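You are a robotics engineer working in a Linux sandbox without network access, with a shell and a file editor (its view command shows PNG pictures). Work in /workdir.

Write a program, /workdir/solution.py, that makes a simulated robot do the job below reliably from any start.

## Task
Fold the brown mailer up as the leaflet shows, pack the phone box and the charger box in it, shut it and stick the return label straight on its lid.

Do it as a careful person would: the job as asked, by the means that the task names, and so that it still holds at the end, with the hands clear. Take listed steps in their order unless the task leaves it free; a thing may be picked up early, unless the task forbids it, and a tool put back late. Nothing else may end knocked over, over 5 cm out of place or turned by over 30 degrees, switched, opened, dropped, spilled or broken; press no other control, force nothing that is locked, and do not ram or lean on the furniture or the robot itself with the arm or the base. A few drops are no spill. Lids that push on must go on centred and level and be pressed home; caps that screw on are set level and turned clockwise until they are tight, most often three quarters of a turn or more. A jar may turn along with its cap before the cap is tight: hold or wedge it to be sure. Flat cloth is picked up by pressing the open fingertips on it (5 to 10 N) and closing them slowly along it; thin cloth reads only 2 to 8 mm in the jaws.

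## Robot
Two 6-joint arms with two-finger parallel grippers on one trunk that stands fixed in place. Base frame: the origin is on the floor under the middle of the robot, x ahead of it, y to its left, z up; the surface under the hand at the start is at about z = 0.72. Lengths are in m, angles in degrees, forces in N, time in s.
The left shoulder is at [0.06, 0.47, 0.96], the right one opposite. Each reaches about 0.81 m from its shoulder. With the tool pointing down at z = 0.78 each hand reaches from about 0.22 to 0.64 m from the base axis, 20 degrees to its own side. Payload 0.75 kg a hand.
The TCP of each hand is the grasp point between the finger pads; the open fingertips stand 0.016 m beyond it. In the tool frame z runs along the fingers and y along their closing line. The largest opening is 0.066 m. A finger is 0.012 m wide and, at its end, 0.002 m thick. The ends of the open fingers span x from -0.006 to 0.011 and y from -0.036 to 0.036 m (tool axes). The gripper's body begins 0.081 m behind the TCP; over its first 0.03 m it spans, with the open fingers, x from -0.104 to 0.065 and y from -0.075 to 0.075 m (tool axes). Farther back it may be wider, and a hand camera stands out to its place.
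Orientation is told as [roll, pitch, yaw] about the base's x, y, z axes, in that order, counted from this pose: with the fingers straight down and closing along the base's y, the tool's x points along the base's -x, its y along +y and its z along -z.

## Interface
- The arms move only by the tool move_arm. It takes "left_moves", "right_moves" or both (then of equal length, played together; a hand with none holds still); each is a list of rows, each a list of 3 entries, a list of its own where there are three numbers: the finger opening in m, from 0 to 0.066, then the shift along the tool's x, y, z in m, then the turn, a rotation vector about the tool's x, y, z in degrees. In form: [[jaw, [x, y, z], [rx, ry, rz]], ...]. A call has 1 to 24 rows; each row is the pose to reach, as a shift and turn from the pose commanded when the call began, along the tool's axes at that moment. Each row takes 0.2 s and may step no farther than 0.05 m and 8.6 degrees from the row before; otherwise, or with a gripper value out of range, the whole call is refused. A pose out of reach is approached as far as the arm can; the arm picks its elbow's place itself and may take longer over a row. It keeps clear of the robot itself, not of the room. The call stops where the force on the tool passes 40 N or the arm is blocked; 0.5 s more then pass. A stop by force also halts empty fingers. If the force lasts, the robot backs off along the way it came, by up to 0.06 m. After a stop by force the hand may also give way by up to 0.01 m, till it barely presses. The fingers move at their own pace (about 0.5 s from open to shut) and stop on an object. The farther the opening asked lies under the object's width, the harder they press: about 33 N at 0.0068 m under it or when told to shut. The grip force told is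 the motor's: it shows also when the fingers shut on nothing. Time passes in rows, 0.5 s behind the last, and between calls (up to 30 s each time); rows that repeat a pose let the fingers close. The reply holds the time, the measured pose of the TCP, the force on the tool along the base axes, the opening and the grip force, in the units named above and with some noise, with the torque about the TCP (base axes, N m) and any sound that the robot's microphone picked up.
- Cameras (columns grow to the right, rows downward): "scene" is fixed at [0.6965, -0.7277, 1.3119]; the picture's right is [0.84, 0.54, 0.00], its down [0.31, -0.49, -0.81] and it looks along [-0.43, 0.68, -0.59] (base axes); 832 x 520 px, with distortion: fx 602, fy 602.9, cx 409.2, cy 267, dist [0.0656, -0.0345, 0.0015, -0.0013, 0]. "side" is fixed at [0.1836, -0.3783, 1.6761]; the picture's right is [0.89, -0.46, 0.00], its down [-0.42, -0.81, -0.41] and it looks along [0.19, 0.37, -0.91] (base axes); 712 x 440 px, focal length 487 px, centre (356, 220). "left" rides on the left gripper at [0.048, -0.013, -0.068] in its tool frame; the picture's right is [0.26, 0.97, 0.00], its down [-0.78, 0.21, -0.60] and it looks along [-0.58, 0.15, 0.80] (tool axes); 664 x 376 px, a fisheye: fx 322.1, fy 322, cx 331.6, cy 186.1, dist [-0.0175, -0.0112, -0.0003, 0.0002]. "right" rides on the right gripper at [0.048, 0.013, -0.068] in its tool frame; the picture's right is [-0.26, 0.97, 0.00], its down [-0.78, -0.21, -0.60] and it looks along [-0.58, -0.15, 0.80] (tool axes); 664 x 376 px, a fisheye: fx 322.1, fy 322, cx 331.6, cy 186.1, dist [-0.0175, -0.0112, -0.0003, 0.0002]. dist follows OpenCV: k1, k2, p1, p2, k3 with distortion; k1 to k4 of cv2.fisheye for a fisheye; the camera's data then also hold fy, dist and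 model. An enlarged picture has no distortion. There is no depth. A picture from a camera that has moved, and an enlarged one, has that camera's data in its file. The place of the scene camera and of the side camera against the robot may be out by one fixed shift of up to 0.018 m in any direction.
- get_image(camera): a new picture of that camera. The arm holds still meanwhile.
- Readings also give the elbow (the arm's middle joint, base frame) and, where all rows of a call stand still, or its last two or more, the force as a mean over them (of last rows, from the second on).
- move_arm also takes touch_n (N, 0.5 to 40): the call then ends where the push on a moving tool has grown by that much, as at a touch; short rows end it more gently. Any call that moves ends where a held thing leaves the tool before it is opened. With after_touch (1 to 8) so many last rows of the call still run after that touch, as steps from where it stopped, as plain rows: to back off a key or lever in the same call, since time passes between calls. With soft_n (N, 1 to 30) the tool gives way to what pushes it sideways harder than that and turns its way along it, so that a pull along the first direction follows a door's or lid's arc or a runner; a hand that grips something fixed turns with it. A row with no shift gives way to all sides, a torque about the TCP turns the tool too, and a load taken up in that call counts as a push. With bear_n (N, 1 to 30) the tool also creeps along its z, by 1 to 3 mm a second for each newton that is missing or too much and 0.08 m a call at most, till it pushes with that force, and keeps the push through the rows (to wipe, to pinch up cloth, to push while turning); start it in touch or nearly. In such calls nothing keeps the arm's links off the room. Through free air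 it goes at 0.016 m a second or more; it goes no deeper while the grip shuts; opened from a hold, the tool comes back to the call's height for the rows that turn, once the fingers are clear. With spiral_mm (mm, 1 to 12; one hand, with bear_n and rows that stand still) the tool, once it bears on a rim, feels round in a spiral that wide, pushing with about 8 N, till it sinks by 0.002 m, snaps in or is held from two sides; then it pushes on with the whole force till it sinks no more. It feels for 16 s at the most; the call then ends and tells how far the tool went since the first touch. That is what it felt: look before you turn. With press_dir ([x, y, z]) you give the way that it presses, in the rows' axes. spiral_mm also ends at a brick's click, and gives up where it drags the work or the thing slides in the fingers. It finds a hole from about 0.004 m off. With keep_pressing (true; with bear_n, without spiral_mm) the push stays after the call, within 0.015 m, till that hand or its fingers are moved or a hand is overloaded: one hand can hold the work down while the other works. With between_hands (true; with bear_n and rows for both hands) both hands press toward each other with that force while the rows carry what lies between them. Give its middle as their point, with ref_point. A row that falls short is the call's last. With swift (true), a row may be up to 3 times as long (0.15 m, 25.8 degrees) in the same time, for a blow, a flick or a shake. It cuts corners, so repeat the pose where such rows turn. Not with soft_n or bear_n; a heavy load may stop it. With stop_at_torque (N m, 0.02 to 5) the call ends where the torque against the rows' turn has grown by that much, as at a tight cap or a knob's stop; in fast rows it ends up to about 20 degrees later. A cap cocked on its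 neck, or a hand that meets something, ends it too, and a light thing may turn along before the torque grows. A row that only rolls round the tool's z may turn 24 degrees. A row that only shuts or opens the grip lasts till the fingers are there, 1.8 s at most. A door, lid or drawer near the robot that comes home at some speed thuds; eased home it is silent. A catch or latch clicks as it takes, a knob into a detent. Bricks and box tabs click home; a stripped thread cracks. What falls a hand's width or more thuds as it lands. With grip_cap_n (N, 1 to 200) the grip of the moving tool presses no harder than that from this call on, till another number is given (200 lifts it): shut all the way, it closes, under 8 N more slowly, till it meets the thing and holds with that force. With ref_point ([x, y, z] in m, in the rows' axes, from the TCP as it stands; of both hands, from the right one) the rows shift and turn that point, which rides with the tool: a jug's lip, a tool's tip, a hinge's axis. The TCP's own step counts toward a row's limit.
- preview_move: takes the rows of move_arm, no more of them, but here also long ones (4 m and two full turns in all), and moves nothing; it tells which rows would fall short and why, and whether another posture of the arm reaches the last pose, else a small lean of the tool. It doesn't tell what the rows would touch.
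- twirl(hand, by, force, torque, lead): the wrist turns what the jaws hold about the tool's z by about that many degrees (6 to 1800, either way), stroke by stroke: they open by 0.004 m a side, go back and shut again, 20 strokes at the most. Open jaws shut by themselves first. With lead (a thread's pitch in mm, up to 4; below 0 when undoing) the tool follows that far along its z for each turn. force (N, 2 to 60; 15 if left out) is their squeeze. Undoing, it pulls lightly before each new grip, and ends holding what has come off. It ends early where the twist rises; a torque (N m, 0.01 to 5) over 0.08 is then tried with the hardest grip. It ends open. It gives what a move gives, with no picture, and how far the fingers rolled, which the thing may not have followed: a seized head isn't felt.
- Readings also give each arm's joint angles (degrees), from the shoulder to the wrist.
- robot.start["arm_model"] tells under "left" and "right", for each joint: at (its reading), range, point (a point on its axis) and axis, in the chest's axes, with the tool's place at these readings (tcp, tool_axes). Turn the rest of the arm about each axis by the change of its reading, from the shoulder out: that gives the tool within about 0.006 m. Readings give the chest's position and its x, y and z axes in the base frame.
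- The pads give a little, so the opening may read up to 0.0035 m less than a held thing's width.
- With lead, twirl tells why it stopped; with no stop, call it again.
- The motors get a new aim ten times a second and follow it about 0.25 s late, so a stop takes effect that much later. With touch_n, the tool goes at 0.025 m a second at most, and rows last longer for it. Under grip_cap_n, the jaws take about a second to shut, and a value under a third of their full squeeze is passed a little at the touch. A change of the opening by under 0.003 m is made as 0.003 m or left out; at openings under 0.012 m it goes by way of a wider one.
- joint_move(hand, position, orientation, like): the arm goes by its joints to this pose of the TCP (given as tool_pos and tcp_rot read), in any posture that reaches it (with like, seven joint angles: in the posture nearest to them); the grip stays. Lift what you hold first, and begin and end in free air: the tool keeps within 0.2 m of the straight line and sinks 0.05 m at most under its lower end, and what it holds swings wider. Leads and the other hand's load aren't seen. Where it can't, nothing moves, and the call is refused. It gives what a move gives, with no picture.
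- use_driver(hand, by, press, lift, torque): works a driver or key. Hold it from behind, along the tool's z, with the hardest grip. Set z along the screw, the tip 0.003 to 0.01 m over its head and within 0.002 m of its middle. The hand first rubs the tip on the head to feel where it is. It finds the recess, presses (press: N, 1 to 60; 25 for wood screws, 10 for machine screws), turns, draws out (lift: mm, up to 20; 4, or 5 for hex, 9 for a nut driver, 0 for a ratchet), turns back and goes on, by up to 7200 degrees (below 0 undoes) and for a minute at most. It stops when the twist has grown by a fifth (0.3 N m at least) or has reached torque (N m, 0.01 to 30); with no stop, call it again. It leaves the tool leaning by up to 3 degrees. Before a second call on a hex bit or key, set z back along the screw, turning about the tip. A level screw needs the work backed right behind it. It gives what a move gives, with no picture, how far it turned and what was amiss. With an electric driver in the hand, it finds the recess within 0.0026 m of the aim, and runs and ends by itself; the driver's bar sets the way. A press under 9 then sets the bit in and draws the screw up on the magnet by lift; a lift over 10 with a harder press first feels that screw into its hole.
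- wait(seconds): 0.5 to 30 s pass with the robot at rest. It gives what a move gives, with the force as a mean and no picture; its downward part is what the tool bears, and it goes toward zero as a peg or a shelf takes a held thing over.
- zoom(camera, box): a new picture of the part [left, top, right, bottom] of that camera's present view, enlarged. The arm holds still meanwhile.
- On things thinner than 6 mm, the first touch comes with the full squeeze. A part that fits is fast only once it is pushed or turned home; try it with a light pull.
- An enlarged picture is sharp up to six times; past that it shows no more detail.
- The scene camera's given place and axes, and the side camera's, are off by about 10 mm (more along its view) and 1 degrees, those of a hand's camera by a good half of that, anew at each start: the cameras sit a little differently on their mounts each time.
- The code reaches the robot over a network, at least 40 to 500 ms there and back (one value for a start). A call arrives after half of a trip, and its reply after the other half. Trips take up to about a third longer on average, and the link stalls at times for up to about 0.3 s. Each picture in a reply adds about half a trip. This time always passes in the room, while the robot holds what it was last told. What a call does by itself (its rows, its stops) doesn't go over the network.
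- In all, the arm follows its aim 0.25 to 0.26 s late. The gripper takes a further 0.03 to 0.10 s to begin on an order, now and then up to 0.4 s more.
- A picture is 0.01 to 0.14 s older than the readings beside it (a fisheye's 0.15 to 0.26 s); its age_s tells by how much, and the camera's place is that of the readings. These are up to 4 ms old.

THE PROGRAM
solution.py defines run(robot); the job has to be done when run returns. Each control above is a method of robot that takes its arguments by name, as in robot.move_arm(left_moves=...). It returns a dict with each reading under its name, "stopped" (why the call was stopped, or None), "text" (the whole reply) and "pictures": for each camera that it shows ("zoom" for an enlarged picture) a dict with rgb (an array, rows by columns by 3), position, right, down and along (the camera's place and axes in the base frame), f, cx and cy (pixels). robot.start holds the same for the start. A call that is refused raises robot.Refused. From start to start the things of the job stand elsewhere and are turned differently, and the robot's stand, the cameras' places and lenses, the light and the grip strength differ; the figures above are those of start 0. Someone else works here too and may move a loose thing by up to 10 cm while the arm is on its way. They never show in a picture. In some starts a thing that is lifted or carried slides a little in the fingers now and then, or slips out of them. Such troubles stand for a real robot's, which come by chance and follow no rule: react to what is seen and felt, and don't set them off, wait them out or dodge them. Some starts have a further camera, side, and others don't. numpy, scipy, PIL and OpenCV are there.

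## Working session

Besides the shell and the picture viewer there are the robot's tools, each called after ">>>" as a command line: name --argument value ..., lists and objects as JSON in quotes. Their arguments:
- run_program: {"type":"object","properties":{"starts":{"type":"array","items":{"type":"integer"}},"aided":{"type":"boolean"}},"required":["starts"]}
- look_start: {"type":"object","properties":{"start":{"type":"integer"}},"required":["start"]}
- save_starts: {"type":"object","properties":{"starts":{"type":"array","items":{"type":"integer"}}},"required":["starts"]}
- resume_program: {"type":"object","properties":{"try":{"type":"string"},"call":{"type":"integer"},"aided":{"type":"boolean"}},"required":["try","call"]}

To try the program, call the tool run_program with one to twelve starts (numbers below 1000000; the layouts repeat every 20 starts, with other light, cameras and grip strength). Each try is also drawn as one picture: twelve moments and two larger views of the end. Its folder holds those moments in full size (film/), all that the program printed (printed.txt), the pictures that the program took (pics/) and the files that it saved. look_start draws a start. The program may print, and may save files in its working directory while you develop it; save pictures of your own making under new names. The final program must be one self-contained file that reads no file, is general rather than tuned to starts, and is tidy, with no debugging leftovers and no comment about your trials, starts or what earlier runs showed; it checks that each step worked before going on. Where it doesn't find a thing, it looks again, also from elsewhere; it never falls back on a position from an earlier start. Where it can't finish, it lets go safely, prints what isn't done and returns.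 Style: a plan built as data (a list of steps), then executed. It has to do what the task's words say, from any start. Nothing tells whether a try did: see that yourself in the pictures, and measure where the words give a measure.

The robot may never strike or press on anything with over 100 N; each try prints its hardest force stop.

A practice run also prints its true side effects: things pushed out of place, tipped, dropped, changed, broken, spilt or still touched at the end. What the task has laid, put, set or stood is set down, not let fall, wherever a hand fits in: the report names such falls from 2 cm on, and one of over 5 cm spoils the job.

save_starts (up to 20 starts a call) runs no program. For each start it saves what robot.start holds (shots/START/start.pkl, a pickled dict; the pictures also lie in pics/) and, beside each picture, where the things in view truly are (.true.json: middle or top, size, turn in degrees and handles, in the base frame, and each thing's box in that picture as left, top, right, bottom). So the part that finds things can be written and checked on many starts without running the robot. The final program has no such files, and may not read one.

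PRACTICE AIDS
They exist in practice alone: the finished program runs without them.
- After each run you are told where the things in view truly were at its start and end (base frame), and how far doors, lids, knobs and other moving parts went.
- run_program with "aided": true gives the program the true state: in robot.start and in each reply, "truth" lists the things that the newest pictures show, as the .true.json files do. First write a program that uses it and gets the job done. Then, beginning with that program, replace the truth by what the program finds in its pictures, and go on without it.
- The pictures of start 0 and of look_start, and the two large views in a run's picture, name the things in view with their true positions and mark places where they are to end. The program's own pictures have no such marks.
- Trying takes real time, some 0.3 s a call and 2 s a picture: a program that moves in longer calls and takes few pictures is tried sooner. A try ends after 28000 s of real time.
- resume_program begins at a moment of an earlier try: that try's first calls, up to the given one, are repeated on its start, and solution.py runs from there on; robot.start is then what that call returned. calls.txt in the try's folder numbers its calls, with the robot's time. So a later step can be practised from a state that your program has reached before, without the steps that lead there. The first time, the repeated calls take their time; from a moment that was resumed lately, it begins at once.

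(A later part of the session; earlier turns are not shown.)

>>> run_program --starts '[300,301,302,303,306,307,308,310,313,317,318,319]' --aided true

```text
start 300: the program ran to its end; ended at 1731 s after 937 calls; force stops 0; side effects: none; picture: runs/127_start300/film.png
truly, at the start (base frame, m): brown mailer middle [0.232, -0.017, 0.721], turned -86.0 degrees; phone box middle [0.59, 0.134, 0.729], turned -25.0 degrees; brown mailer inside top [0.236, -0.017, 0.723], turned -86.0 degrees; charger box middle [0.458, 0.198, 0.729], turned -1.0 degrees; return label middle [0.399, -0.394, 0.795], turned -94.0 degrees; label feeder middle [0.441, -0.398, 0.757], turned -94.0 degrees; brown mailer right lid wing middle [0.41, -0.114, 0.721], turned to 0.0 degrees (shut 90.0, open 0.0); brown mailer right back ear middle [0.324, -0.131, 0.721], turned to 0.0 degrees (shut 90.0, open 0.0); brown mailer right inner wall middle [0.244, -0.21, 0.721], turned to 0.0 degrees (shut 90.0, open 0.0); brown mailer right wall top middle [0.242, -0.178, 0.721], turned to 0.0 degrees (shut 90.0, open 0.0); brown mailer right outer wall middle [0.24, -0.145, 0.721], turned to -0.0 degrees (shut 90.0, open 0.0); brown mailer left back ear middle [0.309, 0.108, 0.721], turned to 0.0 degrees (shut 90.0, open 0.0); brown mailer left lid wing middle [0.396, 0.103, 0.721], turned to 0.0 degrees (shut 90.0, open 0.0); brown mailer lid middle [0.402, -0.006, 0.721], turned to -0.0 degrees (shut 90.0, open 0.0); brown mailer left wall top middle [0.221, 0.144, 0.721], turned to 0.0 degrees (shut 90.0, open 0.0); brown mailer left outer wall middle [0.224, 0.111, 0.721], turned to -0.0 degrees (shut 90.0, open 0.0)
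truly, at the end (base frame, m): brown mailer middle [0.405, -0.019, 0.721], turned -90.0 degrees; phone box middle [0.415, -0.018, 0.732], turned -90.0 degrees; brown mailer inside top [0.409, -0.019, 0.723], turned -90.0 degrees; charger box middle [0.406, -0.015, 0.75], turned -88.0 degrees; return label middle [0.407, -0.04, 0.781], turned -90.0 degrees; brown mailer right wall top middle [0.406, -0.114, 0.78], turned to 93.3 degrees (shut 90.0, open 0.0); brown mailer left wall top middle [0.405, 0.076, 0.781], turned to 86.2 degrees (shut 90.0, open 0.0); label feeder middle [0.441, -0.398, 0.757], turned -94.0 degrees; brown mailer right outer wall middle [0.406, -0.117, 0.751], turned to 89.5 degrees (shut 90.0, open 0.0); brown mailer right lid wing middle [0.406, -0.106, 0.756], turned to 88.9 degrees (shut 90.0, open 0.0); brown mailer right front ear middle [0.374, -0.114, 0.75], turned to 89.5 degrees (shut 90.0, open 0.0); brown mailer right inner wall middle [0.406, -0.11, 0.751], turned to 86.0 degrees (shut 90.0, open 0.0); brown mailer right back ear middle [0.437, -0.114, 0.749], turned to 89.5 degrees (shut 90.0, open 0.0); brown mailer left outer wall middle [0.405, 0.08, 0.751], turned to 89.5 degrees (shut 90.0, open 0.0); brown mailer left lid wing middle [0.406, 0.069, 0.757], turned to 88.9 degrees (shut 90.0, open 0.0); brown mailer left inner wall middle [0.405, 0.073, 0.752], turned to 93.1 degrees (shut 90.0, open 0.0)
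truly, parts that move: brown mailer right lid wing turns from 90 (shut) to 0 (open) degrees: 0 at the start, -1 to 95.4 on the way, 88.9 at the end; brown mailer right back ear turns from 90 (shut) to 0 (open) degrees: 0 at the start, -26.4 to 170.5 on the way, 89.5 at the end; brown mailer right inner wall turns from 90 (shut) to 0 (open) degrees: 0 at the start, -0.1 to 107.7 on the way, 86 at the end; brown mailer right wall top turns from 90 (shut) to 0 (open) degrees: 0 at the start, -1.3 to 98.3 on the way, 93.3 at the end; brown mailer right outer wall turns from 90 (shut) to 0 (open) degrees: -0 at the start, -0.1 to 90.5 on the way, 89.5 at the end; brown mailer left back ear turns from 90 (shut) to 0 (open) degrees: 0 at the start, -12.3 to 172 on the way, 89.5 at the end; brown mailer left lid wing turns from 90 (shut) to 0 (open) degrees: 0 at the start, -0.5 to 95.2 on the way, 88.9 at the end; brown mailer lid turns from 90 (shut) to 0 (open) degrees: -0 at the start, -5 to 91.5 on the way, 91.5 at the end
DONE @ 937
real 1148

start 301: the program ran to its end; ended at 1474 s after 876 calls; force stops 0; side effects: none; picture: runs/127_start301/film.png
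truly, at the start (base frame, m): brown mailer middle [0.282, -0.057, 0.721], turned -65.0 degrees; phone box middle [0.543, 0.196, 0.729], turned -96.0 degrees; brown mailer inside top [0.286, -0.056, 0.723], turned -65.0 degrees; charger box middle [0.353, 0.224, 0.729], turned -21.0 degrees; return label middle [0.373, -0.357, 0.795], turned -66.0 degrees; brown mailer right wall top middle [0.349, -0.203, 0.721], turned to 0.0 degrees (shut 90.0, open 0.0); brown mailer right outer wall middle [0.335, -0.173, 0.721], turned to -0.0 degrees (shut 90.0, open 0.0); brown mailer right inner wall middle [0.363, -0.233, 0.721], turned to 0.0 degrees (shut 90.0, open 0.0); brown mailer right back ear middle [0.409, -0.131, 0.721], turned to 0.0 degrees (shut 90.0, open 0.0); label feeder middle [0.412, -0.34, 0.757], turned -66.0 degrees; brown mailer left back ear middle [0.309, 0.087, 0.721], turned to 0.0 degrees (shut 90.0, open 0.0); brown mailer right front ear middle [0.255, -0.201, 0.721], turned to -0.0 degrees (shut 90.0, open 0.0); brown mailer left lid wing middle [0.392, 0.113, 0.721], turned to 0.0 degrees (shut 90.0, open 0.0); brown mailer right lid wing middle [0.483, -0.084, 0.721], turned to 0.0 degrees (shut 90.0, open 0.0); brown mailer left outer wall middle [0.228, 0.059, 0.721], turned to -0.0 degrees (shut 90.0, open 0.0); brown mailer left wall top middle [0.215, 0.089, 0.721], turned to 0.0 degrees (shut 90.0, open 0.0)
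truly, at the end (base frame, m): brown mailer middle [0.402, -0.001, 0.721], turned -81.0 degrees; phone box middle [0.413, -0.002, 0.732], turned -80.0 degrees; brown mailer inside top [0.406, 0.0, 0.723], turned -81.0 degrees; charger box middle [0.4, 0.002, 0.75], turned -81.0 degrees; return label middle [0.406, -0.025, 0.78], turned -81.0 degrees; label feeder middle [0.412, -0.34, 0.757], turned -66.0 degrees; brown mailer left wall top middle [0.386, 0.093, 0.781], turned to 87.4 degrees (shut 90.0, open 0.0); brown mailer right wall top middle [0.418, -0.095, 0.78], turned to 93.4 degrees (shut 90.0, open 0.0); brown mailer left outer wall middle [0.386, 0.096, 0.751], turned to 89.5 degrees (shut 90.0, open 0.0); brown mailer right outer wall middle [0.418, -0.098, 0.751], turned to 89.5 degrees (shut 90.0, open 0.0); brown mailer left lid wing middle [0.388, 0.086, 0.757], turned to 88.9 degrees (shut 90.0, open 0.0); brown mailer left inner wall middle [0.387, 0.089, 0.752], turned to 91.9 degrees (shut 90.0, open 0.0); brown mailer left front ear middle [0.355, 0.088, 0.75], turned to 89.5 degrees (shut 90.0, open 0.0); brown mailer right lid wing middle [0.417, -0.087, 0.756], turned to 88.9 degrees (shut 90.0, open 0.0); brown mailer left back ear middle [0.417, 0.098, 0.749], turned to 89.5 degrees (shut 90.0, open 0.0); brown mailer right inner wall middle [0.417, -0.091, 0.751], turned to 85.9 degrees (shut 90.0, open 0.0)
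truly, parts that move: brown mailer right wall top turns from 90 (shut) to 0 (open) degrees: 0 at the start, -0.1 to 97.9 on the way, 93.4 at the end; brown mailer right outer wall turns from 90 (shut) to 0 (open) degrees: -0 at the start, -2.6 to 90.3 on the way, 89.5 at the end; brown mailer right inner wall turns from 90 (shut) to 0 (open) degrees: 0 at the start, 0 to 110.2 on the way, 85.9 at the end; brown mailer right back ear turns from 90 (shut) to 0 (open) degrees: 0 at the start, -20.7 to 148.7 on the way, 89.5 at the end; brown mailer left back ear turns from 90 (shut) to 0 (open) degrees: 0 at the start, -28.9 to 170.1 on the way, 89.5 at the end; brown mailer right front ear turns from 90 (shut) to 0 (open) degrees: -0 at the start, -26.3 to 166.1 on the way, 89.5 at the end; brown mailer left lid wing turns from 90 (shut) to 0 (open) degrees: 0 at the start, -0.4 to 95.7 on the way, 88.9 at the end; brown mailer right lid wing turns from 90 (shut) to 0 (open) degrees: 0 at the start, -0.6 to 95.2 on the way, 88.9 at the end
DONE @ 876
real 1030

start 302: the program ran to its end; ended at 1549 s after 941 calls; force stops 0; side effects: none; picture: runs/127_start302/film.png
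truly, at the start (base frame, m): brown mailer middle [0.263, -0.011, 0.721], turned -106.0 degrees; phone box middle [0.521, 0.186, 0.729], turned -61.0 degrees; brown mailer inside top [0.267, -0.012, 0.723], turned -106.0 degrees; charger box middle [0.412, 0.263, 0.729], turned -58.0 degrees; return label middle [0.425, -0.266, 0.795], turned -121.0 degrees; brown mailer left inner wall middle [0.316, 0.174, 0.721], turned to 0.0 degrees (shut 90.0, open 0.0); brown mailer left wall top middle [0.307, 0.143, 0.721], turned to 0.0 degrees (shut 90.0, open 0.0); brown mailer left back ear middle [0.377, 0.081, 0.721], turned to 0.0 degrees (shut 90.0, open 0.0); brown mailer left outer wall middle [0.298, 0.112, 0.721], turned to -0.0 degrees (shut 90.0, open 0.0); brown mailer left lid wing middle [0.457, 0.046, 0.721], turned to 0.0 degrees (shut 90.0, open 0.0); brown mailer left front ear middle [0.214, 0.127, 0.721], turned to -0.0 degrees (shut 90.0, open 0.0); brown mailer right back ear middle [0.311, -0.15, 0.721], turned to 0.0 degrees (shut 90.0, open 0.0); brown mailer right lid wing middle [0.397, -0.163, 0.721], turned to 0.0 degrees (shut 90.0, open 0.0); brown mailer back wall middle [0.346, -0.035, 0.721], turned to -0.0 degrees (shut 90.0, open 0.0); brown mailer lid middle [0.427, -0.058, 0.721], turned to -0.0 degrees (shut 90.0, open 0.0); brown mailer right outer wall middle [0.227, -0.134, 0.721], turned to -0.0 degrees (shut 90.0, open 0.0)
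truly, at the end (base frame, m): brown mailer middle [0.402, -0.008, 0.721], turned -78.0 degrees; phone box middle [0.413, -0.005, 0.732], turned -77.0 degrees; charger box middle [0.404, -0.007, 0.75], turned -77.0 degrees; return label middle [0.409, -0.029, 0.781], turned -78.0 degrees; label feeder middle [0.462, -0.288, 0.757], turned -121.0 degrees; brown mailer right wall top middle [0.423, -0.101, 0.78], turned to 94.8 degrees (shut 90.0, open 0.0); brown mailer left wall top middle [0.382, 0.085, 0.781], turned to 90.4 degrees (shut 90.0, open 0.0); brown mailer right outer wall middle [0.423, -0.104, 0.751], turned to 89.6 degrees (shut 90.0, open 0.0); brown mailer left outer wall middle [0.381, 0.088, 0.751], turned to 89.5 degrees (shut 90.0, open 0.0); brown mailer right lid wing middle [0.422, -0.093, 0.757], turned to 88.1 degrees (shut 90.0, open 0.0); brown mailer right inner wall middle [0.422, -0.097, 0.751], turned to 85.3 degrees (shut 90.0, open 0.0); brown mailer left lid wing middle [0.384, 0.078, 0.757], turned to 88.9 degrees (shut 90.0, open 0.0); brown mailer right back ear middle [0.453, -0.094, 0.749], turned to 89.5 degrees (shut 90.0, open 0.0); brown mailer left inner wall middle [0.382, 0.081, 0.751], turned to 88.9 degrees (shut 90.0, open 0.0); brown mailer left back ear middle [0.412, 0.092, 0.749], turned to 89.5 degrees (shut 90.0, open 0.0); brown mailer left front ear middle [0.35, 0.078, 0.75], turned to 89.5 degrees (shut 90.0, open 0.0)
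truly, parts that move: brown mailer left inner wall turns from 90 (shut) to 0 (open) degrees: 0 at the start, 0 to 112.1 on the way, 88.9 at the end; brown mailer left wall top turns from 90 (shut) to 0 (open) degrees: 0 at the start, -0.4 to 93.5 on the way, 90.4 at the end; brown mailer left back ear turns from 90 (shut) to 0 (open) degrees: 0 at the start, -28.3 to 172 on the way, 89.5 at the end; brown mailer left outer wall turns from 90 (shut) to 0 (open) degrees: -0 at the start, -0.2 to 91.1 on the way, 89.5 at the end; brown mailer left lid wing turns from 90 (shut) to 0 (open) degrees: 0 at the start, -0.9 to 94.5 on the way, 88.9 at the end; brown mailer left front ear turns from 90 (shut) to 0 (open) degrees: -0 at the start, -22.3 to 167.1 on the way, 89.5 at the end; brown mailer right back ear turns from 90 (shut) to 0 (open) degrees: 0 at the start, -21.7 to 164.1 on the way, 89.5 at the end; brown mailer right lid wing turns from 90 (shut) to 0 (open) degrees: 0 at the start, 0 to 95.9 on the way, 88.1 at the end
DONE @ 941
real 1066

start 303: the program ran to its end; ended at 1572 s after 916 calls; force stops 0; side effects: none; picture: runs/127_start303/film.png
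truly, at the start (base frame, m): brown mailer middle [0.291, 0.025, 0.721], turned -67.0 degrees; phone box middle [0.612, 0.268, 0.729], turned 71.0 degrees; brown mailer inside top [0.295, 0.027, 0.723], turned -67.0 degrees; charger box middle [0.291, 0.282, 0.729], turned -110.0 degrees; return label middle [0.422, -0.241, 0.795], turned -73.0 degrees; brown mailer right front ear middle [0.26, -0.118, 0.721], turned to -0.0 degrees (shut 90.0, open 0.0); brown mailer right outer wall middle [0.341, -0.092, 0.721], turned to -0.0 degrees (shut 90.0, open 0.0); brown mailer right wall top middle [0.354, -0.123, 0.721], turned to 0.0 degrees (shut 90.0, open 0.0); brown mailer front wall middle [0.212, -0.008, 0.721], turned to 0.0 degrees (shut 90.0, open 0.0); brown mailer right inner wall middle [0.367, -0.152, 0.721], turned to 0.0 degrees (shut 90.0, open 0.0); brown mailer right back ear middle [0.416, -0.052, 0.721], turned to 0.0 degrees (shut 90.0, open 0.0); brown mailer back wall middle [0.37, 0.059, 0.721], turned to -0.0 degrees (shut 90.0, open 0.0); label feeder middle [0.463, -0.228, 0.757], turned -73.0 degrees; brown mailer left front ear middle [0.166, 0.102, 0.721], turned to -0.0 degrees (shut 90.0, open 0.0); brown mailer right lid wing middle [0.491, -0.007, 0.721], turned to 0.0 degrees (shut 90.0, open 0.0); brown mailer left outer wall middle [0.241, 0.143, 0.721], turned to -0.0 degrees (shut 90.0, open 0.0)
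truly, at the end (base frame, m): brown mailer middle [0.41, 0.005, 0.721], turned -90.0 degrees; phone box middle [0.421, 0.004, 0.732], turned 90.0 degrees; brown mailer inside top [0.414, 0.005, 0.723], turned -90.0 degrees; charger box middle [0.411, 0.007, 0.75], turned -90.0 degrees; return label middle [0.411, -0.017, 0.78], turned -89.0 degrees; label feeder middle [0.463, -0.228, 0.757], turned -73.0 degrees; brown mailer right wall top middle [0.41, -0.091, 0.78], turned to 94.9 degrees (shut 90.0, open 0.0); brown mailer left wall top middle [0.409, 0.1, 0.781], turned to 87.4 degrees (shut 90.0, open 0.0); brown mailer right outer wall middle [0.41, -0.094, 0.751], turned to 89.6 degrees (shut 90.0, open 0.0); brown mailer left outer wall middle [0.409, 0.103, 0.751], turned to 89.5 degrees (shut 90.0, open 0.0); silver charging socket middle [0.355, -0.355, 0.722], turned -90.0 degrees; brown mailer right lid wing middle [0.411, -0.083, 0.757], turned to 88.3 degrees (shut 90.0, open 0.0); brown mailer right inner wall middle [0.41, -0.087, 0.751], turned to 85.1 degrees (shut 90.0, open 0.0); brown mailer right front ear middle [0.378, -0.091, 0.75], turned to 89.5 degrees (shut 90.0, open 0.0); brown mailer left lid wing middle [0.41, 0.092, 0.757], turned to 88.9 degrees (shut 90.0, open 0.0); brown mailer right back ear middle [0.441, -0.09, 0.749], turned to 89.5 degrees (shut 90.0, open 0.0)
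truly, parts that move: brown mailer right front ear turns from 90 (shut) to 0 (open) degrees: -0 at the start, -25.5 to 149.7 on the way, 89.5 at the end; brown mailer right outer wall turns from 90 (shut) to 0 (open) degrees: -0 at the start, -2 to 90.4 on the way, 89.6 at the end; brown mailer right wall top turns from 90 (shut) to 0 (open) degrees: 0 at the start, -0.6 to 97.3 on the way, 94.9 at the end; brown mailer front wall turns from 90 (shut) to 0 (open) degrees: 0 at the start, 0 to 145.7 on the way, 89.3 at the end; brown mailer right inner wall turns from 90 (shut) to 0 (open) degrees: 0 at the start, -0.1 to 111.3 on the way, 85.1 at the end; brown mailer right back ear turns from 90 (shut) to 0 (open) degrees: 0 at the start, -13 to 159.5 on the way, 89.5 at the end; brown mailer back wall turns from 90 (shut) to 0 (open) degrees: -0 at the start, -0.2 to 142.3 on the way, 91 at the end; brown mailer left front ear turns from 90 (shut) to 0 (open) degrees: -0 at the start, -18.4 to 164.6 on the way, 89.5 at the end
DONE @ 916
real 1108

start 306: the program ran to its end; ended at 1742 s after 970 calls; force stops 0; side effects: none; picture: runs/127_start306/film.png
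truly, at the start (base frame, m): brown mailer middle [0.268, 0.11, 0.721], turned -76.0 degrees; phone box middle [0.468, 0.361, 0.729], turned -170.0 degrees; brown mailer inside top [0.272, 0.111, 0.723], turned -76.0 degrees; charger box middle [0.34, 0.324, 0.729], turned -48.0 degrees; return label middle [0.443, -0.177, 0.795], turned -80.0 degrees; brown mailer right back ear middle [0.379, 0.014, 0.721], turned to 0.0 degrees (shut 90.0, open 0.0); brown mailer right outer wall middle [0.299, -0.014, 0.721], turned to -0.0 degrees (shut 90.0, open 0.0); brown mailer right wall top middle [0.306, -0.046, 0.721], turned to 0.0 degrees (shut 90.0, open 0.0); brown mailer right inner wall middle [0.314, -0.077, 0.721], turned to 0.0 degrees (shut 90.0, open 0.0); brown mailer right lid wing middle [0.46, 0.046, 0.721], turned to 0.0 degrees (shut 90.0, open 0.0); brown mailer right front ear middle [0.214, -0.027, 0.721], turned to -0.0 degrees (shut 90.0, open 0.0); brown mailer back wall middle [0.352, 0.131, 0.721], turned to -0.0 degrees (shut 90.0, open 0.0); label feeder middle [0.485, -0.17, 0.757], turned -80.0 degrees; brown mailer lid middle [0.433, 0.151, 0.721], turned to -0.0 degrees (shut 90.0, open 0.0); brown mailer front wall middle [0.185, 0.09, 0.721], turned to 0.0 degrees (shut 90.0, open 0.0); brown mailer tuck flap middle [0.512, 0.17, 0.721], turned to -0.0 degrees (shut 90.0, open 0.0)
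truly, at the end (base frame, m): brown mailer middle [0.405, 0.039, 0.721], turned -81.0 degrees; phone box middle [0.416, 0.041, 0.732], turned 99.0 degrees; charger box middle [0.405, 0.041, 0.75], turned -80.0 degrees; return label middle [0.412, 0.019, 0.78], turned -82.0 degrees; label feeder middle [0.485, -0.17, 0.757], turned -80.0 degrees; brown mailer left wall top middle [0.391, 0.133, 0.781], turned to 89.1 degrees (shut 90.0, open 0.0); brown mailer right wall top middle [0.419, -0.055, 0.78], turned to 93.3 degrees (shut 90.0, open 0.0); brown mailer left outer wall middle [0.39, 0.136, 0.751], turned to 89.5 degrees (shut 90.0, open 0.0); brown mailer right outer wall middle [0.42, -0.059, 0.751], turned to 89.6 degrees (shut 90.0, open 0.0); white display middle [0.425, -0.33, 0.722], turned -90.0 degrees; brown mailer left lid wing middle [0.393, 0.125, 0.757], turned to 88.9 degrees (shut 90.0, open 0.0); brown mailer left inner wall middle [0.391, 0.129, 0.752], turned to 90.2 degrees (shut 90.0, open 0.0); brown mailer left front ear middle [0.359, 0.128, 0.75], turned to 89.5 degrees (shut 90.0, open 0.0); brown mailer right lid wing middle [0.419, -0.048, 0.756], turned to 88.9 degrees (shut 90.0, open 0.0); brown mailer left back ear middle [0.421, 0.137, 0.749], turned to 89.5 degrees (shut 90.0, open 0.0); silver charging socket middle [0.355, -0.305, 0.722], turned -90.0 degrees
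truly, parts that move: brown mailer right back ear turns from 90 (shut) to 0 (open) degrees: 0 at the start, -21.7 to 171.7 on the way, 89.8 at the end; brown mailer right outer wall turns from 90 (shut) to 0 (open) degrees: -0 at the start, -5.3 to 90.4 on the way, 89.6 at the end; brown mailer right wall top turns from 90 (shut) to 0 (open) degrees: 0 at the start, -0.2 to 97.6 on the way, 93.3 at the end; brown mailer right inner wall turns from 90 (shut) to 0 (open) degrees: 0 at the start, 0 to 110.4 on the way, 86 at the end; brown mailer right lid wing turns from 90 (shut) to 0 (open) degrees: 0 at the start, -3 to 95.6 on the way, 88.9 at the end; brown mailer right front ear turns from 90 (shut) to 0 (open) degrees: -0 at the start, -26.8 to 165.8 on the way, 89.5 at the end; brown mailer back wall turns from 90 (shut) to 0 (open) degrees: -0 at the start, -0.1 to 91.3 on the way, 91.1 at the end; brown mailer lid turns from 90 (shut) to 0 (open) degrees: -0 at the start, -2 to 91.3 on the way, 91.3 at the end
DONE @ 970
real 1115

start 307: the program ran to its end; ended at 1641 s after 986 calls; force stops 0; side effects: none; picture: runs/127_start307/film.png
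truly, at the start (base frame, m): brown mailer middle [0.357, 0.071, 0.721], turned -106.0 degrees; phone box middle [0.569, 0.298, 0.729], turned 69.0 degrees; brown mailer inside top [0.361, 0.07, 0.723], turned -106.0 degrees; charger box middle [0.314, 0.309, 0.729], turned -54.0 degrees; return label middle [0.478, -0.252, 0.795], turned -70.0 degrees; brown mailer left inner wall middle [0.412, 0.257, 0.721], turned to 0.0 degrees (shut 90.0, open 0.0); brown mailer left wall top middle [0.403, 0.226, 0.721], turned to 0.0 degrees (shut 90.0, open 0.0); brown mailer left outer wall middle [0.394, 0.194, 0.721], turned to -0.0 degrees (shut 90.0, open 0.0); brown mailer left back ear middle [0.472, 0.162, 0.721], turned to 0.0 degrees (shut 90.0, open 0.0); brown mailer left front ear middle [0.31, 0.21, 0.721], turned to -0.0 degrees (shut 90.0, open 0.0); brown mailer left lid wing middle [0.552, 0.127, 0.721], turned to 0.0 degrees (shut 90.0, open 0.0); brown mailer right outer wall middle [0.321, -0.051, 0.721], turned to -0.0 degrees (shut 90.0, open 0.0); brown mailer right wall top middle [0.312, -0.083, 0.721], turned to 0.0 degrees (shut 90.0, open 0.0); brown mailer right inner wall middle [0.303, -0.114, 0.721], turned to 0.0 degrees (shut 90.0, open 0.0); brown mailer right back ear middle [0.405, -0.067, 0.721], turned to 0.0 degrees (shut 90.0, open 0.0); brown mailer right front ear middle [0.242, -0.02, 0.721], turned to -0.0 degrees (shut 90.0, open 0.0)
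truly, at the end (base frame, m): brown mailer middle [0.4, -0.002, 0.721], turned -90.0 degrees; phone box middle [0.41, -0.005, 0.732], turned -90.0 degrees; brown mailer inside top [0.404, -0.002, 0.723], turned -90.0 degrees; charger box middle [0.4, 0.0, 0.75], turned -90.0 degrees; return label middle [0.399, -0.025, 0.78], turned -89.0 degrees; label feeder middle [0.518, -0.238, 0.757], turned -70.0 degrees; brown mailer right wall top middle [0.4, -0.097, 0.78], turned to 92.9 degrees (shut 90.0, open 0.0); brown mailer left wall top middle [0.4, 0.093, 0.781], turned to 89.7 degrees (shut 90.0, open 0.0); silver charging socket middle [0.405, -0.355, 0.722], turned -90.0 degrees; brown mailer right outer wall middle [0.4, -0.101, 0.751], turned to 89.5 degrees (shut 90.0, open 0.0); blue battery cover middle [0.325, -0.36, 0.724], turned -90.0 degrees; brown mailer right lid wing middle [0.401, -0.089, 0.756], turned to 88.9 degrees (shut 90.0, open 0.0); brown mailer right inner wall middle [0.4, -0.093, 0.751], turned to 86.4 degrees (shut 90.0, open 0.0); brown mailer left outer wall middle [0.4, 0.097, 0.751], turned to 89.5 degrees (shut 90.0, open 0.0); brown mailer right back ear middle [0.431, -0.097, 0.749], turned to 89.5 degrees (shut 90.0, open 0.0); brown mailer left lid wing middle [0.401, 0.085, 0.757], turned to 88.9 degrees (shut 90.0, open 0.0)
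truly, parts that move: brown mailer left inner wall turns from 90 (shut) to 0 (open) degrees: 0 at the start, 0 to 109.6 on the way, 89.5 at the end; brown mailer left wall top turns from 90 (shut) to 0 (open) degrees: 0 at the start, -0.7 to 91.5 on the way, 89.7 at the end; brown mailer left outer wall turns from 90 (shut) to 0 (open) degrees: -0 at the start, -0.2 to 91.5 on the way, 89.5 at the end; brown mailer left back ear turns from 90 (shut) to 0 (open) degrees: 0 at the start, -25.5 to 168.1 on the way, 89.5 at the end; brown mailer left front ear turns from 90 (shut) to 0 (open) degrees: -0 at the start, -18.7 to 167.6 on the way, 89.5 at the end; brown mailer left lid wing turns from 90 (shut) to 0 (open) degrees: 0 at the start, -0.1 to 94.9 on the way, 88.9 at the end; brown mailer right outer wall turns from 90 (shut) to 0 (open) degrees: -0 at the start, -2.2 to 90.4 on the way, 89.5 at the end; brown mailer right wall top turns from 90 (shut) to 0 (open) degrees: 0 at the start, -0.1 to 97.9 on the way, 92.9 at the end
While trying to pack the phone box: something is in the left hand's way
DONE @ 986
real 1088

start 308: the program ran to its end; ended at 1901 s after 1016 calls; force stops 0; side effects: none; picture: runs/127_start308/film.png
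truly, at the start (base frame, m): brown mailer middle [0.291, 0.025, 0.721], turned -82.0 degrees; phone box middle [0.619, 0.236, 0.729], turned 107.0 degrees; brown mailer inside top [0.295, 0.026, 0.723], turned -82.0 degrees; charger box middle [0.382, 0.28, 0.729], turned -125.0 degrees; return label middle [0.442, -0.299, 0.795], turned -64.0 degrees; brown mailer left back ear middle [0.358, 0.155, 0.721], turned to 0.0 degrees (shut 90.0, open 0.0); brown mailer left lid wing middle [0.445, 0.156, 0.721], turned to 0.0 degrees (shut 90.0, open 0.0); brown mailer left wall top middle [0.269, 0.184, 0.721], turned to 0.0 degrees (shut 90.0, open 0.0); brown mailer left outer wall middle [0.273, 0.152, 0.721], turned to -0.0 degrees (shut 90.0, open 0.0); brown mailer left inner wall middle [0.264, 0.216, 0.721], turned to 0.0 degrees (shut 90.0, open 0.0); brown mailer back wall middle [0.376, 0.037, 0.721], turned to -0.0 degrees (shut 90.0, open 0.0); brown mailer lid middle [0.46, 0.049, 0.721], turned to -0.0 degrees (shut 90.0, open 0.0); brown mailer left front ear middle [0.19, 0.132, 0.721], turned to -0.0 degrees (shut 90.0, open 0.0); brown mailer tuck flap middle [0.54, 0.06, 0.721], turned to -0.0 degrees (shut 90.0, open 0.0); brown mailer right outer wall middle [0.309, -0.102, 0.721], turned to -0.0 degrees (shut 90.0, open 0.0); brown mailer right front ear middle [0.224, -0.105, 0.721], turned to -0.0 degrees (shut 90.0, open 0.0)
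truly, at the end (base frame, m): brown mailer middle [0.403, -0.003, 0.721], turned -85.0 degrees; phone box middle [0.416, -0.004, 0.732], turned 95.0 degrees; brown mailer inside top [0.407, -0.003, 0.723], turned -85.0 degrees; charger box middle [0.405, -0.002, 0.75], turned 95.0 degrees; return label middle [0.407, -0.026, 0.78], turned -85.0 degrees; label feeder middle [0.481, -0.281, 0.757], turned -64.0 degrees; brown mailer right wall top middle [0.412, -0.098, 0.781], turned to 88.5 degrees (shut 90.0, open 0.0); brown mailer left wall top middle [0.395, 0.092, 0.781], turned to 86.0 degrees (shut 90.0, open 0.0); brown mailer right outer wall middle [0.413, -0.101, 0.751], turned to 89.6 degrees (shut 90.0, open 0.0); brown mailer left outer wall middle [0.394, 0.095, 0.751], turned to 89.5 degrees (shut 90.0, open 0.0); brown mailer right lid wing middle [0.412, -0.09, 0.757], turned to 88.1 degrees (shut 90.0, open 0.0); brown mailer right inner wall middle [0.412, -0.094, 0.752], turned to 91.6 degrees (shut 90.0, open 0.0); brown mailer right front ear middle [0.381, -0.101, 0.75], turned to 89.5 degrees (shut 90.0, open 0.0); brown mailer left lid wing middle [0.396, 0.084, 0.757], turned to 88.9 degrees (shut 90.0, open 0.0); brown mailer left inner wall middle [0.395, 0.088, 0.752], turned to 93.3 degrees (shut 90.0, open 0.0); brown mailer left front ear middle [0.363, 0.089, 0.75], turned to 89.5 degrees (shut 90.0, open 0.0)
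truly, parts that move: brown mailer left back ear turns from 90 (shut) to 0 (open) degrees: 0 at the start, -27.2 to 171 on the way, 90 at the end; brown mailer left lid wing turns from 90 (shut) to 0 (open) degrees: 0 at the start, -1.3 to 95.5 on the way, 88.9 at the end; brown mailer left wall top turns from 90 (shut) to 0 (open) degrees: 0 at the start, 0 to 95.8 on the way, 86 at the end; brown mailer left outer wall turns from 90 (shut) to 0 (open) degrees: -0 at the start, -0.2 to 90.5 on the way, 89.5 at the end; brown mailer left inner wall turns from 90 (shut) to 0 (open) degrees: 0 at the start, 0 to 110.7 on the way, 93.3 at the end; brown mailer back wall turns from 90 (shut) to 0 (open) degrees: -0 at the start, -0.3 to 143 on the way, 90.9 at the end; brown mailer lid turns from 90 (shut) to 0 (open) degrees: -0 at the start, -5.8 to 91.5 on the way, 91.5 at the end; brown mailer left front ear turns from 90 (shut) to 0 (open) degrees: -0 at the start, -20.6 to 164.5 on the way, 89.5 at the end
DONE @ 1016
real 1177

start 310: the program ran to its end; ended at 1777 s after 1094 calls; force stops 0; side effects: none; picture: runs/127_start310/film.png
truly, at the start (base frame, m): brown mailer middle [0.289, 0.064, 0.721], turned -117.0 degrees; phone box middle [0.588, 0.257, 0.729], turned 97.0 degrees; brown mailer inside top [0.293, 0.062, 0.723], turned -117.0 degrees; charger box middle [0.586, 0.107, 0.729], turned 72.0 degrees; return label middle [0.439, -0.277, 0.795], turned -108.0 degrees; brown mailer right lid wing middle [0.393, -0.11, 0.721], turned to 0.0 degrees (shut 90.0, open 0.0); brown mailer right back ear middle [0.311, -0.082, 0.721], turned to 0.0 degrees (shut 90.0, open 0.0); label feeder middle [0.48, -0.29, 0.757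], turned -108.0 degrees; brown mailer lid middle [0.441, -0.013, 0.721], turned to -0.0 degrees (shut 90.0, open 0.0); brown mailer left outer wall middle [0.346, 0.178, 0.721], turned to -0.0 degrees (shut 90.0, open 0.0); brown mailer tuck flap middle [0.514, -0.049, 0.721], turned to -0.0 degrees (shut 90.0, open 0.0); brown mailer left wall top middle [0.361, 0.207, 0.721], turned to 0.0 degrees (shut 90.0, open 0.0); brown mailer left front ear middle [0.267, 0.209, 0.721], turned to -0.0 degrees (shut 90.0, open 0.0); brown mailer back wall middle [0.366, 0.025, 0.721], turned to -0.0 degrees (shut 90.0, open 0.0); brown mailer right wall top middle [0.217, -0.08, 0.721], turned to 0.0 degrees (shut 90.0, open 0.0); brown mailer right outer wall middle [0.232, -0.051, 0.721], turned to -0.0 degrees (shut 90.0, open 0.0)
truly, at the end (base frame, m): brown mailer middle [0.41, -0.002, 0.721], turned -89.0 degrees; phone box middle [0.421, -0.003, 0.732], turned 91.0 degrees; brown mailer inside top [0.414, -0.002, 0.723], turned -89.0 degrees; charger box middle [0.41, -0.001, 0.75], turned 93.0 degrees; return label middle [0.412, -0.024, 0.78], turned -88.0 degrees; label feeder middle [0.48, -0.29, 0.757], turned -108.0 degrees; brown mailer left wall top middle [0.408, 0.093, 0.781], turned to 88.7 degrees (shut 90.0, open 0.0); brown mailer right wall top middle [0.412, -0.098, 0.78], turned to 93.1 degrees (shut 90.0, open 0.0); brown mailer left outer wall middle [0.408, 0.096, 0.751], turned to 89.5 degrees (shut 90.0, open 0.0); brown mailer right outer wall middle [0.412, -0.101, 0.751], turned to 89.5 degrees (shut 90.0, open 0.0); brown mailer left lid wing middle [0.409, 0.085, 0.757], turned to 88.9 degrees (shut 90.0, open 0.0); brown mailer left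 inner wall middle [0.408, 0.089, 0.752], turned to 90.6 degrees (shut 90.0, open 0.0); brown mailer right lid wing middle [0.413, -0.09, 0.756], turned to 88.9 degrees (shut 90.0, open 0.0); brown mailer left back ear middle [0.439, 0.093, 0.749], turned to 89.9 degrees (shut 90.0, open 0.0); brown mailer left front ear middle [0.376, 0.092, 0.75], turned to 89.5 degrees (shut 90.0, open 0.0); brown mailer right inner wall middle [0.412, -0.094, 0.751], turned to 86.2 degrees (shut 90.0, open 0.0)
truly, parts that move: brown mailer right lid wing turns from 90 (shut) to 0 (open) degrees: 0 at the start, -0.7 to 95.1 on the way, 88.9 at the end; brown mailer right back ear turns from 90 (shut) to 0 (open) degrees: 0 at the start, -12.9 to 160.1 on the way, 89.5 at the end; brown mailer lid turns from 90 (shut) to 0 (open) degrees: -0 at the start, -5 to 91.5 on the way, 91.5 at the end; brown mailer left outer wall turns from 90 (shut) to 0 (open) degrees: -0 at the start, -0.2 to 91.3 on the way, 89.5 at the end; brown mailer tuck flap turns from 90 (shut) to 0 (open) degrees: -0 at the start, -1.5 to 120.6 on the way, 88 at the end; brown mailer left wall top turns from 90 (shut) to 0 (open) degrees: 0 at the start, -0.1 to 92.6 on the way, 88.7 at the end; brown mailer left front ear turns from 90 (shut) to 0 (open) degrees: -0 at the start, -15.6 to 164.2 on the way, 89.5 at the end; brown mailer back wall turns from 90 (shut) to 0 (open) degrees: -0 at the start, -0.6 to 91.3 on the way, 90.9 at the end
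DONE @ 1094
real 1156

start 313: the program ran to its end; ended at 1530 s after 936 calls; force stops 0; side effects: none; picture: runs/127_start313/film.png
truly, at the start (base frame, m): brown mailer middle [0.252, 0.106, 0.721], turned -96.0 degrees; phone box middle [0.562, 0.277, 0.729], turned 36.0 degrees; brown mailer inside top [0.256, 0.106, 0.723], turned -96.0 degrees; charger box middle [0.413, 0.336, 0.729], turned -155.0 degrees; return label middle [0.358, -0.243, 0.795], turned -94.0 degrees; brown mailer right back ear middle [0.324, -0.021, 0.721], turned to 0.0 degrees (shut 90.0, open 0.0); brown mailer right lid wing middle [0.412, -0.018, 0.721], turned to 0.0 degrees (shut 90.0, open 0.0); brown mailer right wall top middle [0.236, -0.054, 0.721], turned to 0.0 degrees (shut 90.0, open 0.0); brown mailer right outer wall middle [0.239, -0.021, 0.721], turned to -0.0 degrees (shut 90.0, open 0.0); brown mailer right inner wall middle [0.233, -0.086, 0.721], turned to 0.0 degrees (shut 90.0, open 0.0); brown mailer back wall middle [0.337, 0.098, 0.721], turned to -0.0 degrees (shut 90.0, open 0.0); label feeder middle [0.401, -0.246, 0.757], turned -94.0 degrees; brown mailer left lid wing middle [0.433, 0.198, 0.721], turned to 0.0 degrees (shut 90.0, open 0.0); brown mailer left back ear middle [0.347, 0.217, 0.721], turned to 0.0 degrees (shut 90.0, open 0.0); brown mailer lid middle [0.421, 0.09, 0.721], turned to -0.0 degrees (shut 90.0, open 0.0); brown mailer left inner wall middle [0.27, 0.299, 0.721], turned to 0.0 degrees (shut 90.0, open 0.0)
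truly, at the end (base frame, m): brown mailer middle [0.355, 0.096, 0.721], turned -89.0 degrees; phone box middle [0.367, 0.094, 0.732], turned -89.0 degrees; brown mailer inside top [0.359, 0.096, 0.723], turned -89.0 degrees; charger box middle [0.357, 0.098, 0.75], turned 91.0 degrees; return label middle [0.355, 0.076, 0.78], turned -89.0 degrees; label feeder middle [0.401, -0.245, 0.757], turned -94.0 degrees; brown mailer right wall top middle [0.356, 0.001, 0.78], turned to 94.1 degrees (shut 90.0, open 0.0); brown mailer left wall top middle [0.355, 0.191, 0.78], turned to 90.9 degrees (shut 90.0, open 0.0); brown mailer right outer wall middle [0.356, -0.002, 0.751], turned to 89.6 degrees (shut 90.0, open 0.0); brown mailer left outer wall middle [0.355, 0.195, 0.751], turned to 89.5 degrees (shut 90.0, open 0.0); brown mailer right lid wing middle [0.357, 0.009, 0.756], turned to 88.7 degrees (shut 90.0, open 0.0); brown mailer right front ear middle [0.325, 0.001, 0.75], turned to 89.5 degrees (shut 90.0, open 0.0); brown mailer right inner wall middle [0.356, 0.005, 0.751], turned to 85.5 degrees (shut 90.0, open 0.0); brown mailer left lid wing middle [0.355, 0.184, 0.757], turned to 88.9 degrees (shut 90.0, open 0.0); brown mailer left inner wall middle [0.355, 0.187, 0.751], turned to 88.5 degrees (shut 90.0, open 0.0); brown mailer right back ear middle [0.387, 0.001, 0.749], turned to 89.5 degrees (shut 90.0, open 0.0)
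truly, parts that move: brown mailer right back ear turns from 90 (shut) to 0 (open) degrees: 0 at the start, -19 to 154 on the way, 89.5 at the end; brown mailer right lid wing turns from 90 (shut) to 0 (open) degrees: 0 at the start, 0 to 96.2 on the way, 88.7 at the end; brown mailer right wall top turns from 90 (shut) to 0 (open) degrees: 0 at the start, -0.1 to 99.2 on the way, 94.1 at the end; brown mailer right outer wall turns from 90 (shut) to 0 (open) degrees: -0 at the start, -2.1 to 90.4 on the way, 89.6 at the end; brown mailer right inner wall turns from 90 (shut) to 0 (open) degrees: 0 at the start, 0 to 112.1 on the way, 85.5 at the end; brown mailer back wall turns from 90 (shut) to 0 (open) degrees: -0 at the start, -0 to 91.3 on the way, 90.9 at the end; brown mailer left lid wing turns from 90 (shut) to 0 (open) degrees: 0 at the start, -0.8 to 95.6 on the way, 88.9 at the end; brown mailer left back ear turns from 90 (shut) to 0 (open) degrees: 0 at the start, -26.7 to 156.4 on the way, 89.5 at the end
DONE @ 936
real 1052

start 317: the program ran to its end; ended at 1699 s after 1030 calls; force stops 0; side effects: none; picture: runs/127_start317/film.png
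truly, at the start (base frame, m): brown mailer middle [0.313, -0.054, 0.721], turned -59.0 degrees; phone box middle [0.5, 0.194, 0.729], turned -15.0 degrees; brown mailer inside top [0.317, -0.052, 0.723], turned -59.0 degrees; charger box middle [0.374, 0.24, 0.729], turned 17.0 degrees; return label middle [0.381, -0.337, 0.795], turned -67.0 degrees; brown mailer left back ear middle [0.325, 0.093, 0.722], turned to 0.0 degrees (shut 90.0, open 0.0); brown mailer right outer wall middle [0.379, -0.164, 0.722], turned to 0.0 degrees (shut 90.0, open 0.0); brown mailer right front ear middle [0.302, -0.2, 0.721], turned to -0.0 degrees (shut 90.0, open 0.0); brown mailer left lid wing middle [0.405, 0.127, 0.722], turned to 0.0 degrees (shut 90.0, open 0.0); brown mailer right wall top middle [0.395, -0.192, 0.722], turned to -0.0 degrees (shut 90.0, open 0.0); brown mailer front wall middle [0.24, -0.097, 0.721], turned to -0.0 degrees (shut 90.0, open 0.0); brown mailer left wall top middle [0.231, 0.085, 0.721], turned to 0.0 degrees (shut 90.0, open 0.0); brown mailer left outer wall middle [0.248, 0.057, 0.721], turned to 0.0 degrees (shut 90.0, open 0.0); brown mailer left inner wall middle [0.215, 0.113, 0.722], turned to 0.0 degrees (shut 90.0, open 0.0); brown mailer right inner wall middle [0.412, -0.22, 0.722], turned to -0.0 degrees (shut 90.0, open 0.0); brown mailer right back ear middle [0.447, -0.114, 0.722], turned to 0.0 degrees (shut 90.0, open 0.0)
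truly, at the end (base frame, m): brown mailer middle [0.414, -0.002, 0.721], turned -89.0 degrees; phone box middle [0.424, -0.002, 0.732], turned -88.0 degrees; brown mailer inside top [0.418, -0.002, 0.723], turned -89.0 degrees; charger box middle [0.416, -0.003, 0.75], turned -89.0 degrees; return label middle [0.415, -0.026, 0.78], turned -89.0 degrees; label feeder middle [0.42, -0.321, 0.757], turned -67.0 degrees; brown mailer left wall top middle [0.412, 0.093, 0.78], turned to 90.6 degrees (shut 90.0, open 0.0); brown mailer right wall top middle [0.416, -0.098, 0.78], turned to 93.0 degrees (shut 90.0, open 0.0); brown mailer left outer wall middle [0.412, 0.096, 0.751], turned to 89.5 degrees (shut 90.0, open 0.0); brown mailer right outer wall middle [0.416, -0.101, 0.751], turned to 89.5 degrees (shut 90.0, open 0.0); brown mailer left lid wing middle [0.413, 0.085, 0.757], turned to 88.9 degrees (shut 90.0, open 0.0); brown mailer left inner wall middle [0.412, 0.089, 0.751], turned to 88.7 degrees (shut 90.0, open 0.0); brown mailer left back ear middle [0.443, 0.093, 0.749], turned to 89.7 degrees (shut 90.0, open 0.0); brown mailer left front ear middle [0.38, 0.092, 0.75], turned to 89.5 degrees (shut 90.0, open 0.0); brown mailer right lid wing middle [0.416, -0.09, 0.756], turned to 88.9 degrees (shut 90.0, open 0.0); brown mailer right inner wall middle [0.416, -0.094, 0.751], turned to 86.3 degrees (shut 90.0, open 0.0)
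truly, parts that move: brown mailer left back ear turns from 90 (shut) to 0 (open) degrees: 0 at the start, -22.4 to 165.2 on the way, 89.7 at the end; brown mailer right outer wall turns from 90 (shut) to 0 (open) degrees: 0 at the start, -1.7 to 90.4 on the way, 89.5 at the end; brown mailer right front ear turns from 90 (shut) to 0 (open) degrees: -0 at the start, -19.3 to 165.6 on the way, 89.5 at the end; brown mailer left lid wing turns from 90 (shut) to 0 (open) degrees: 0 at the start, -0.7 to 95.6 on the way, 88.9 at the end; brown mailer right wall top turns from 90 (shut) to 0 (open) degrees: -0 at the start, -0.5 to 97.9 on the way, 93 at the end; brown mailer front wall turns from 90 (shut) to 0 (open) degrees: -0 at the start, -0 to 143.2 on the way, 89.2 at the end; brown mailer left wall top turns from 90 (shut) to 0 (open) degrees: 0 at the start, -0.3 to 94.3 on the way, 90.6 at the end; brown mailer left outer wall turns from 90 (shut) to 0 (open) degrees: 0 at the start, -0.2 to 91.1 on the way, 89.5 at the end
DONE @ 1030
real 1151

start 318: the program ran to its end; ended at 1658 s after 1013 calls; force stops 0; side effects: none; picture: runs/127_start318/film.png
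truly, at the start (base frame, m): brown mailer middle [0.306, -0.139, 0.721], turned -88.0 degrees; phone box middle [0.481, 0.152, 0.729], turned 87.0 degrees; brown mailer inside top [0.31, -0.139, 0.723], turned -88.0 degrees; charger box middle [0.335, 0.189, 0.729], turned -64.0 degrees; return label middle [0.397, -0.373, 0.795], turned -86.0 degrees; label feeder middle [0.44, -0.37, 0.757], turned -86.0 degrees; brown mailer left inner wall middle [0.3, 0.054, 0.721], turned to 0.0 degrees (shut 90.0, open 0.0); brown mailer left wall top middle [0.301, 0.021, 0.721], turned to 0.0 degrees (shut 90.0, open 0.0); brown mailer left back ear middle [0.387, -0.017, 0.721], turned to 0.0 degrees (shut 90.0, open 0.0); brown mailer left outer wall middle [0.302, -0.011, 0.721], turned to -0.0 degrees (shut 90.0, open 0.0); brown mailer left lid wing middle [0.474, -0.025, 0.721], turned to 0.0 degrees (shut 90.0, open 0.0); brown mailer left front ear middle [0.218, -0.022, 0.721], turned to -0.0 degrees (shut 90.0, open 0.0); brown mailer right back ear middle [0.395, -0.256, 0.721], turned to 0.0 degrees (shut 90.0, open 0.0); brown mailer right lid wing middle [0.481, -0.243, 0.721], turned to 0.0 degrees (shut 90.0, open 0.0); brown mailer back wall middle [0.393, -0.137, 0.721], turned to -0.0 degrees (shut 90.0, open 0.0); brown mailer right inner wall middle [0.312, -0.332, 0.721], turned to 0.0 degrees (shut 90.0, open 0.0)
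truly, at the end (base frame, m): brown mailer middle [0.408, 0.003, 0.721], turned -90.0 degrees; phone box middle [0.418, 0.004, 0.732], turned 91.0 degrees; brown mailer inside top [0.412, 0.003, 0.723], turned -90.0 degrees; charger box middle [0.406, 0.006, 0.75], turned -90.0 degrees; return label middle [0.412, -0.022, 0.78], turned -90.0 degrees; label feeder middle [0.44, -0.37, 0.757], turned -86.0 degrees; brown mailer left wall top middle [0.408, 0.099, 0.78], turned to 91.1 degrees (shut 90.0, open 0.0); brown mailer right wall top middle [0.407, -0.092, 0.78], turned to 94.8 degrees (shut 90.0, open 0.0); brown mailer left outer wall middle [0.408, 0.102, 0.751], turned to 89.5 degrees (shut 90.0, open 0.0); brown mailer right outer wall middle [0.407, -0.095, 0.751], turned to 89.6 degrees (shut 90.0, open 0.0); brown mailer left lid wing middle [0.409, 0.091, 0.757], turned to 88.9 degrees (shut 90.0, open 0.0); brown mailer left inner wall middle [0.408, 0.095, 0.751], turned to 88.3 degrees (shut 90.0, open 0.0); brown mailer left front ear middle [0.376, 0.099, 0.75], turned to 89.5 degrees (shut 90.0, open 0.0); brown mailer right lid wing middle [0.408, -0.084, 0.757], turned to 87.9 degrees (shut 90.0, open 0.0); brown mailer left back ear middle [0.439, 0.098, 0.749], turned to 89.5 degrees (shut 90.0, open 0.0); brown mailer right front ear middle [0.376, -0.092, 0.75], turned to 89.5 degrees (shut 90.0, open 0.0)
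truly, parts that move: brown mailer left inner wall turns from 90 (shut) to 0 (open) degrees: 0 at the start, 0 to 110.7 on the way, 88.3 at the end; brown mailer left wall top turns from 90 (shut) to 0 (open) degrees: 0 at the start, -0.3 to 95.8 on the way, 91.1 at the end; brown mailer left back ear turns from 90 (shut) to 0 (open) degrees: 0 at the start, -13.1 to 172 on the way, 89.5 at the end; brown mailer left outer wall turns from 90 (shut) to 0 (open) degrees: -0 at the start, -2.5 to 91.2 on the way, 89.5 at the end; brown mailer left lid wing turns from 90 (shut) to 0 (open) degrees: 0 at the start, 0 to 96.7 on the way, 88.9 at the end; brown mailer left front ear turns from 90 (shut) to 0 (open) degrees: -0 at the start, -20.8 to 167.3 on the way, 89.5 at the end; brown mailer right back ear turns from 90 (shut) to 0 (open) degrees: 0 at the start, -26.6 to 159.9 on the way, 89.5 at the end; brown mailer right lid wing turns from 90 (shut) to 0 (open) degrees: 0 at the start, -0.7 to 97.3 on the way, 87.9 at the end
DONE @ 1013
real 1122

start 319: the program ran to its end; ended at 1571 s after 887 calls; force stops 0; side effects: none; picture: runs/127_start319/film.png
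truly, at the start (base frame, m): brown mailer middle [0.336, -0.048, 0.721], turned -86.0 degrees; phone box middle [0.507, 0.196, 0.729], turned 116.0 degrees; brown mailer inside top [0.34, -0.048, 0.723], turned -86.0 degrees; charger box middle [0.275, 0.219, 0.729], turned -125.0 degrees; return label middle [0.404, -0.301, 0.795], turned -118.0 degrees; brown mailer right back ear middle [0.429, -0.162, 0.721], turned to 0.0 degrees (shut 90.0, open 0.0); brown mailer right outer wall middle [0.345, -0.176, 0.721], turned to -0.0 degrees (shut 90.0, open 0.0); brown mailer right wall top middle [0.347, -0.209, 0.721], turned to 0.0 degrees (shut 90.0, open 0.0); brown mailer left wall top middle [0.326, 0.112, 0.721], turned to 0.0 degrees (shut 90.0, open 0.0); brown mailer left outer wall middle [0.328, 0.08, 0.721], turned to -0.0 degrees (shut 90.0, open 0.0); brown mailer left inner wall middle [0.324, 0.145, 0.721], turned to 0.0 degrees (shut 90.0, open 0.0); brown mailer back wall middle [0.422, -0.043, 0.721], turned to -0.0 degrees (shut 90.0, open 0.0); brown mailer right inner wall middle [0.349, -0.241, 0.721], turned to 0.0 degrees (shut 90.0, open 0.0); brown mailer left back ear middle [0.413, 0.077, 0.721], turned to 0.0 degrees (shut 90.0, open 0.0); brown mailer right lid wing middle [0.514, -0.145, 0.721], turned to 0.0 degrees (shut 90.0, open 0.0); brown mailer left front ear middle [0.244, 0.066, 0.721], turned to -0.0 degrees (shut 90.0, open 0.0)
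truly, at the end (base frame, m): brown mailer middle [0.402, 0.003, 0.721], turned -79.0 degrees; phone box middle [0.413, 0.008, 0.732], turned 101.0 degrees; brown mailer inside top [0.406, 0.004, 0.723], turned -79.0 degrees; charger box middle [0.402, 0.007, 0.75], turned -81.0 degrees; return label middle [0.408, -0.016, 0.78], turned -79.0 degrees; label feeder middle [0.442, -0.321, 0.757], turned -118.0 degrees; brown mailer left wall top middle [0.384, 0.097, 0.78], turned to 91.0 degrees (shut 90.0, open 0.0); brown mailer right wall top middle [0.42, -0.09, 0.78], turned to 93.2 degrees (shut 90.0, open 0.0); brown mailer left outer wall middle [0.384, 0.1, 0.751], turned to 89.5 degrees (shut 90.0, open 0.0); brown mailer right outer wall middle [0.42, -0.093, 0.751], turned to 89.5 degrees (shut 90.0, open 0.0); brown mailer left lid wing middle [0.386, 0.089, 0.757], turned to 88.9 degrees (shut 90.0, open 0.0); brown mailer left inner wall middle [0.385, 0.093, 0.751], turned to 88.4 degrees (shut 90.0, open 0.0); brown mailer left front ear middle [0.353, 0.091, 0.75], turned to 89.5 degrees (shut 90.0, open 0.0); brown mailer left back ear middle [0.415, 0.103, 0.749], turned to 89.5 degrees (shut 90.0, open 0.0); brown mailer right lid wing middle [0.419, -0.082, 0.756], turned to 88.9 degrees (shut 90.0, open 0.0); brown mailer right inner wall middle [0.419, -0.086, 0.751], turned to 86.1 degrees (shut 90.0, open 0.0)
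truly, parts that move: brown mailer right back ear turns from 90 (shut) to 0 (open) degrees: 0 at the start, -22.5 to 161.4 on the way, 89.5 at the end; brown mailer right outer wall turns from 90 (shut) to 0 (open) degrees: -0 at the start, -3.1 to 90.4 on the way, 89.5 at the end; brown mailer right wall top turns from 90 (shut) to 0 (open) degrees: 0 at the start, -0.3 to 97.5 on the way, 93.2 at the end; brown mailer left wall top turns from 90 (shut) to 0 (open) degrees: 0 at the start, 0 to 97.3 on the way, 91 at the end; brown mailer left outer wall turns from 90 (shut) to 0 (open) degrees: -0 at the start, -0.2 to 90.5 on the way, 89.5 at the end; brown mailer left inner wall turns from 90 (shut) to 0 (open) degrees: 0 at the start, -0.1 to 112.5 on the way, 88.4 at the end; brown mailer back wall turns from 90 (shut) to 0 (open) degrees: -0 at the start, -0 to 145.8 on the way, 91.2 at the end; brown mailer right inner wall turns from 90 (shut) to 0 (open) degrees: 0 at the start, 0 to 120.1 on the way, 86.1 at the end
DONE @ 887
real 1052
```

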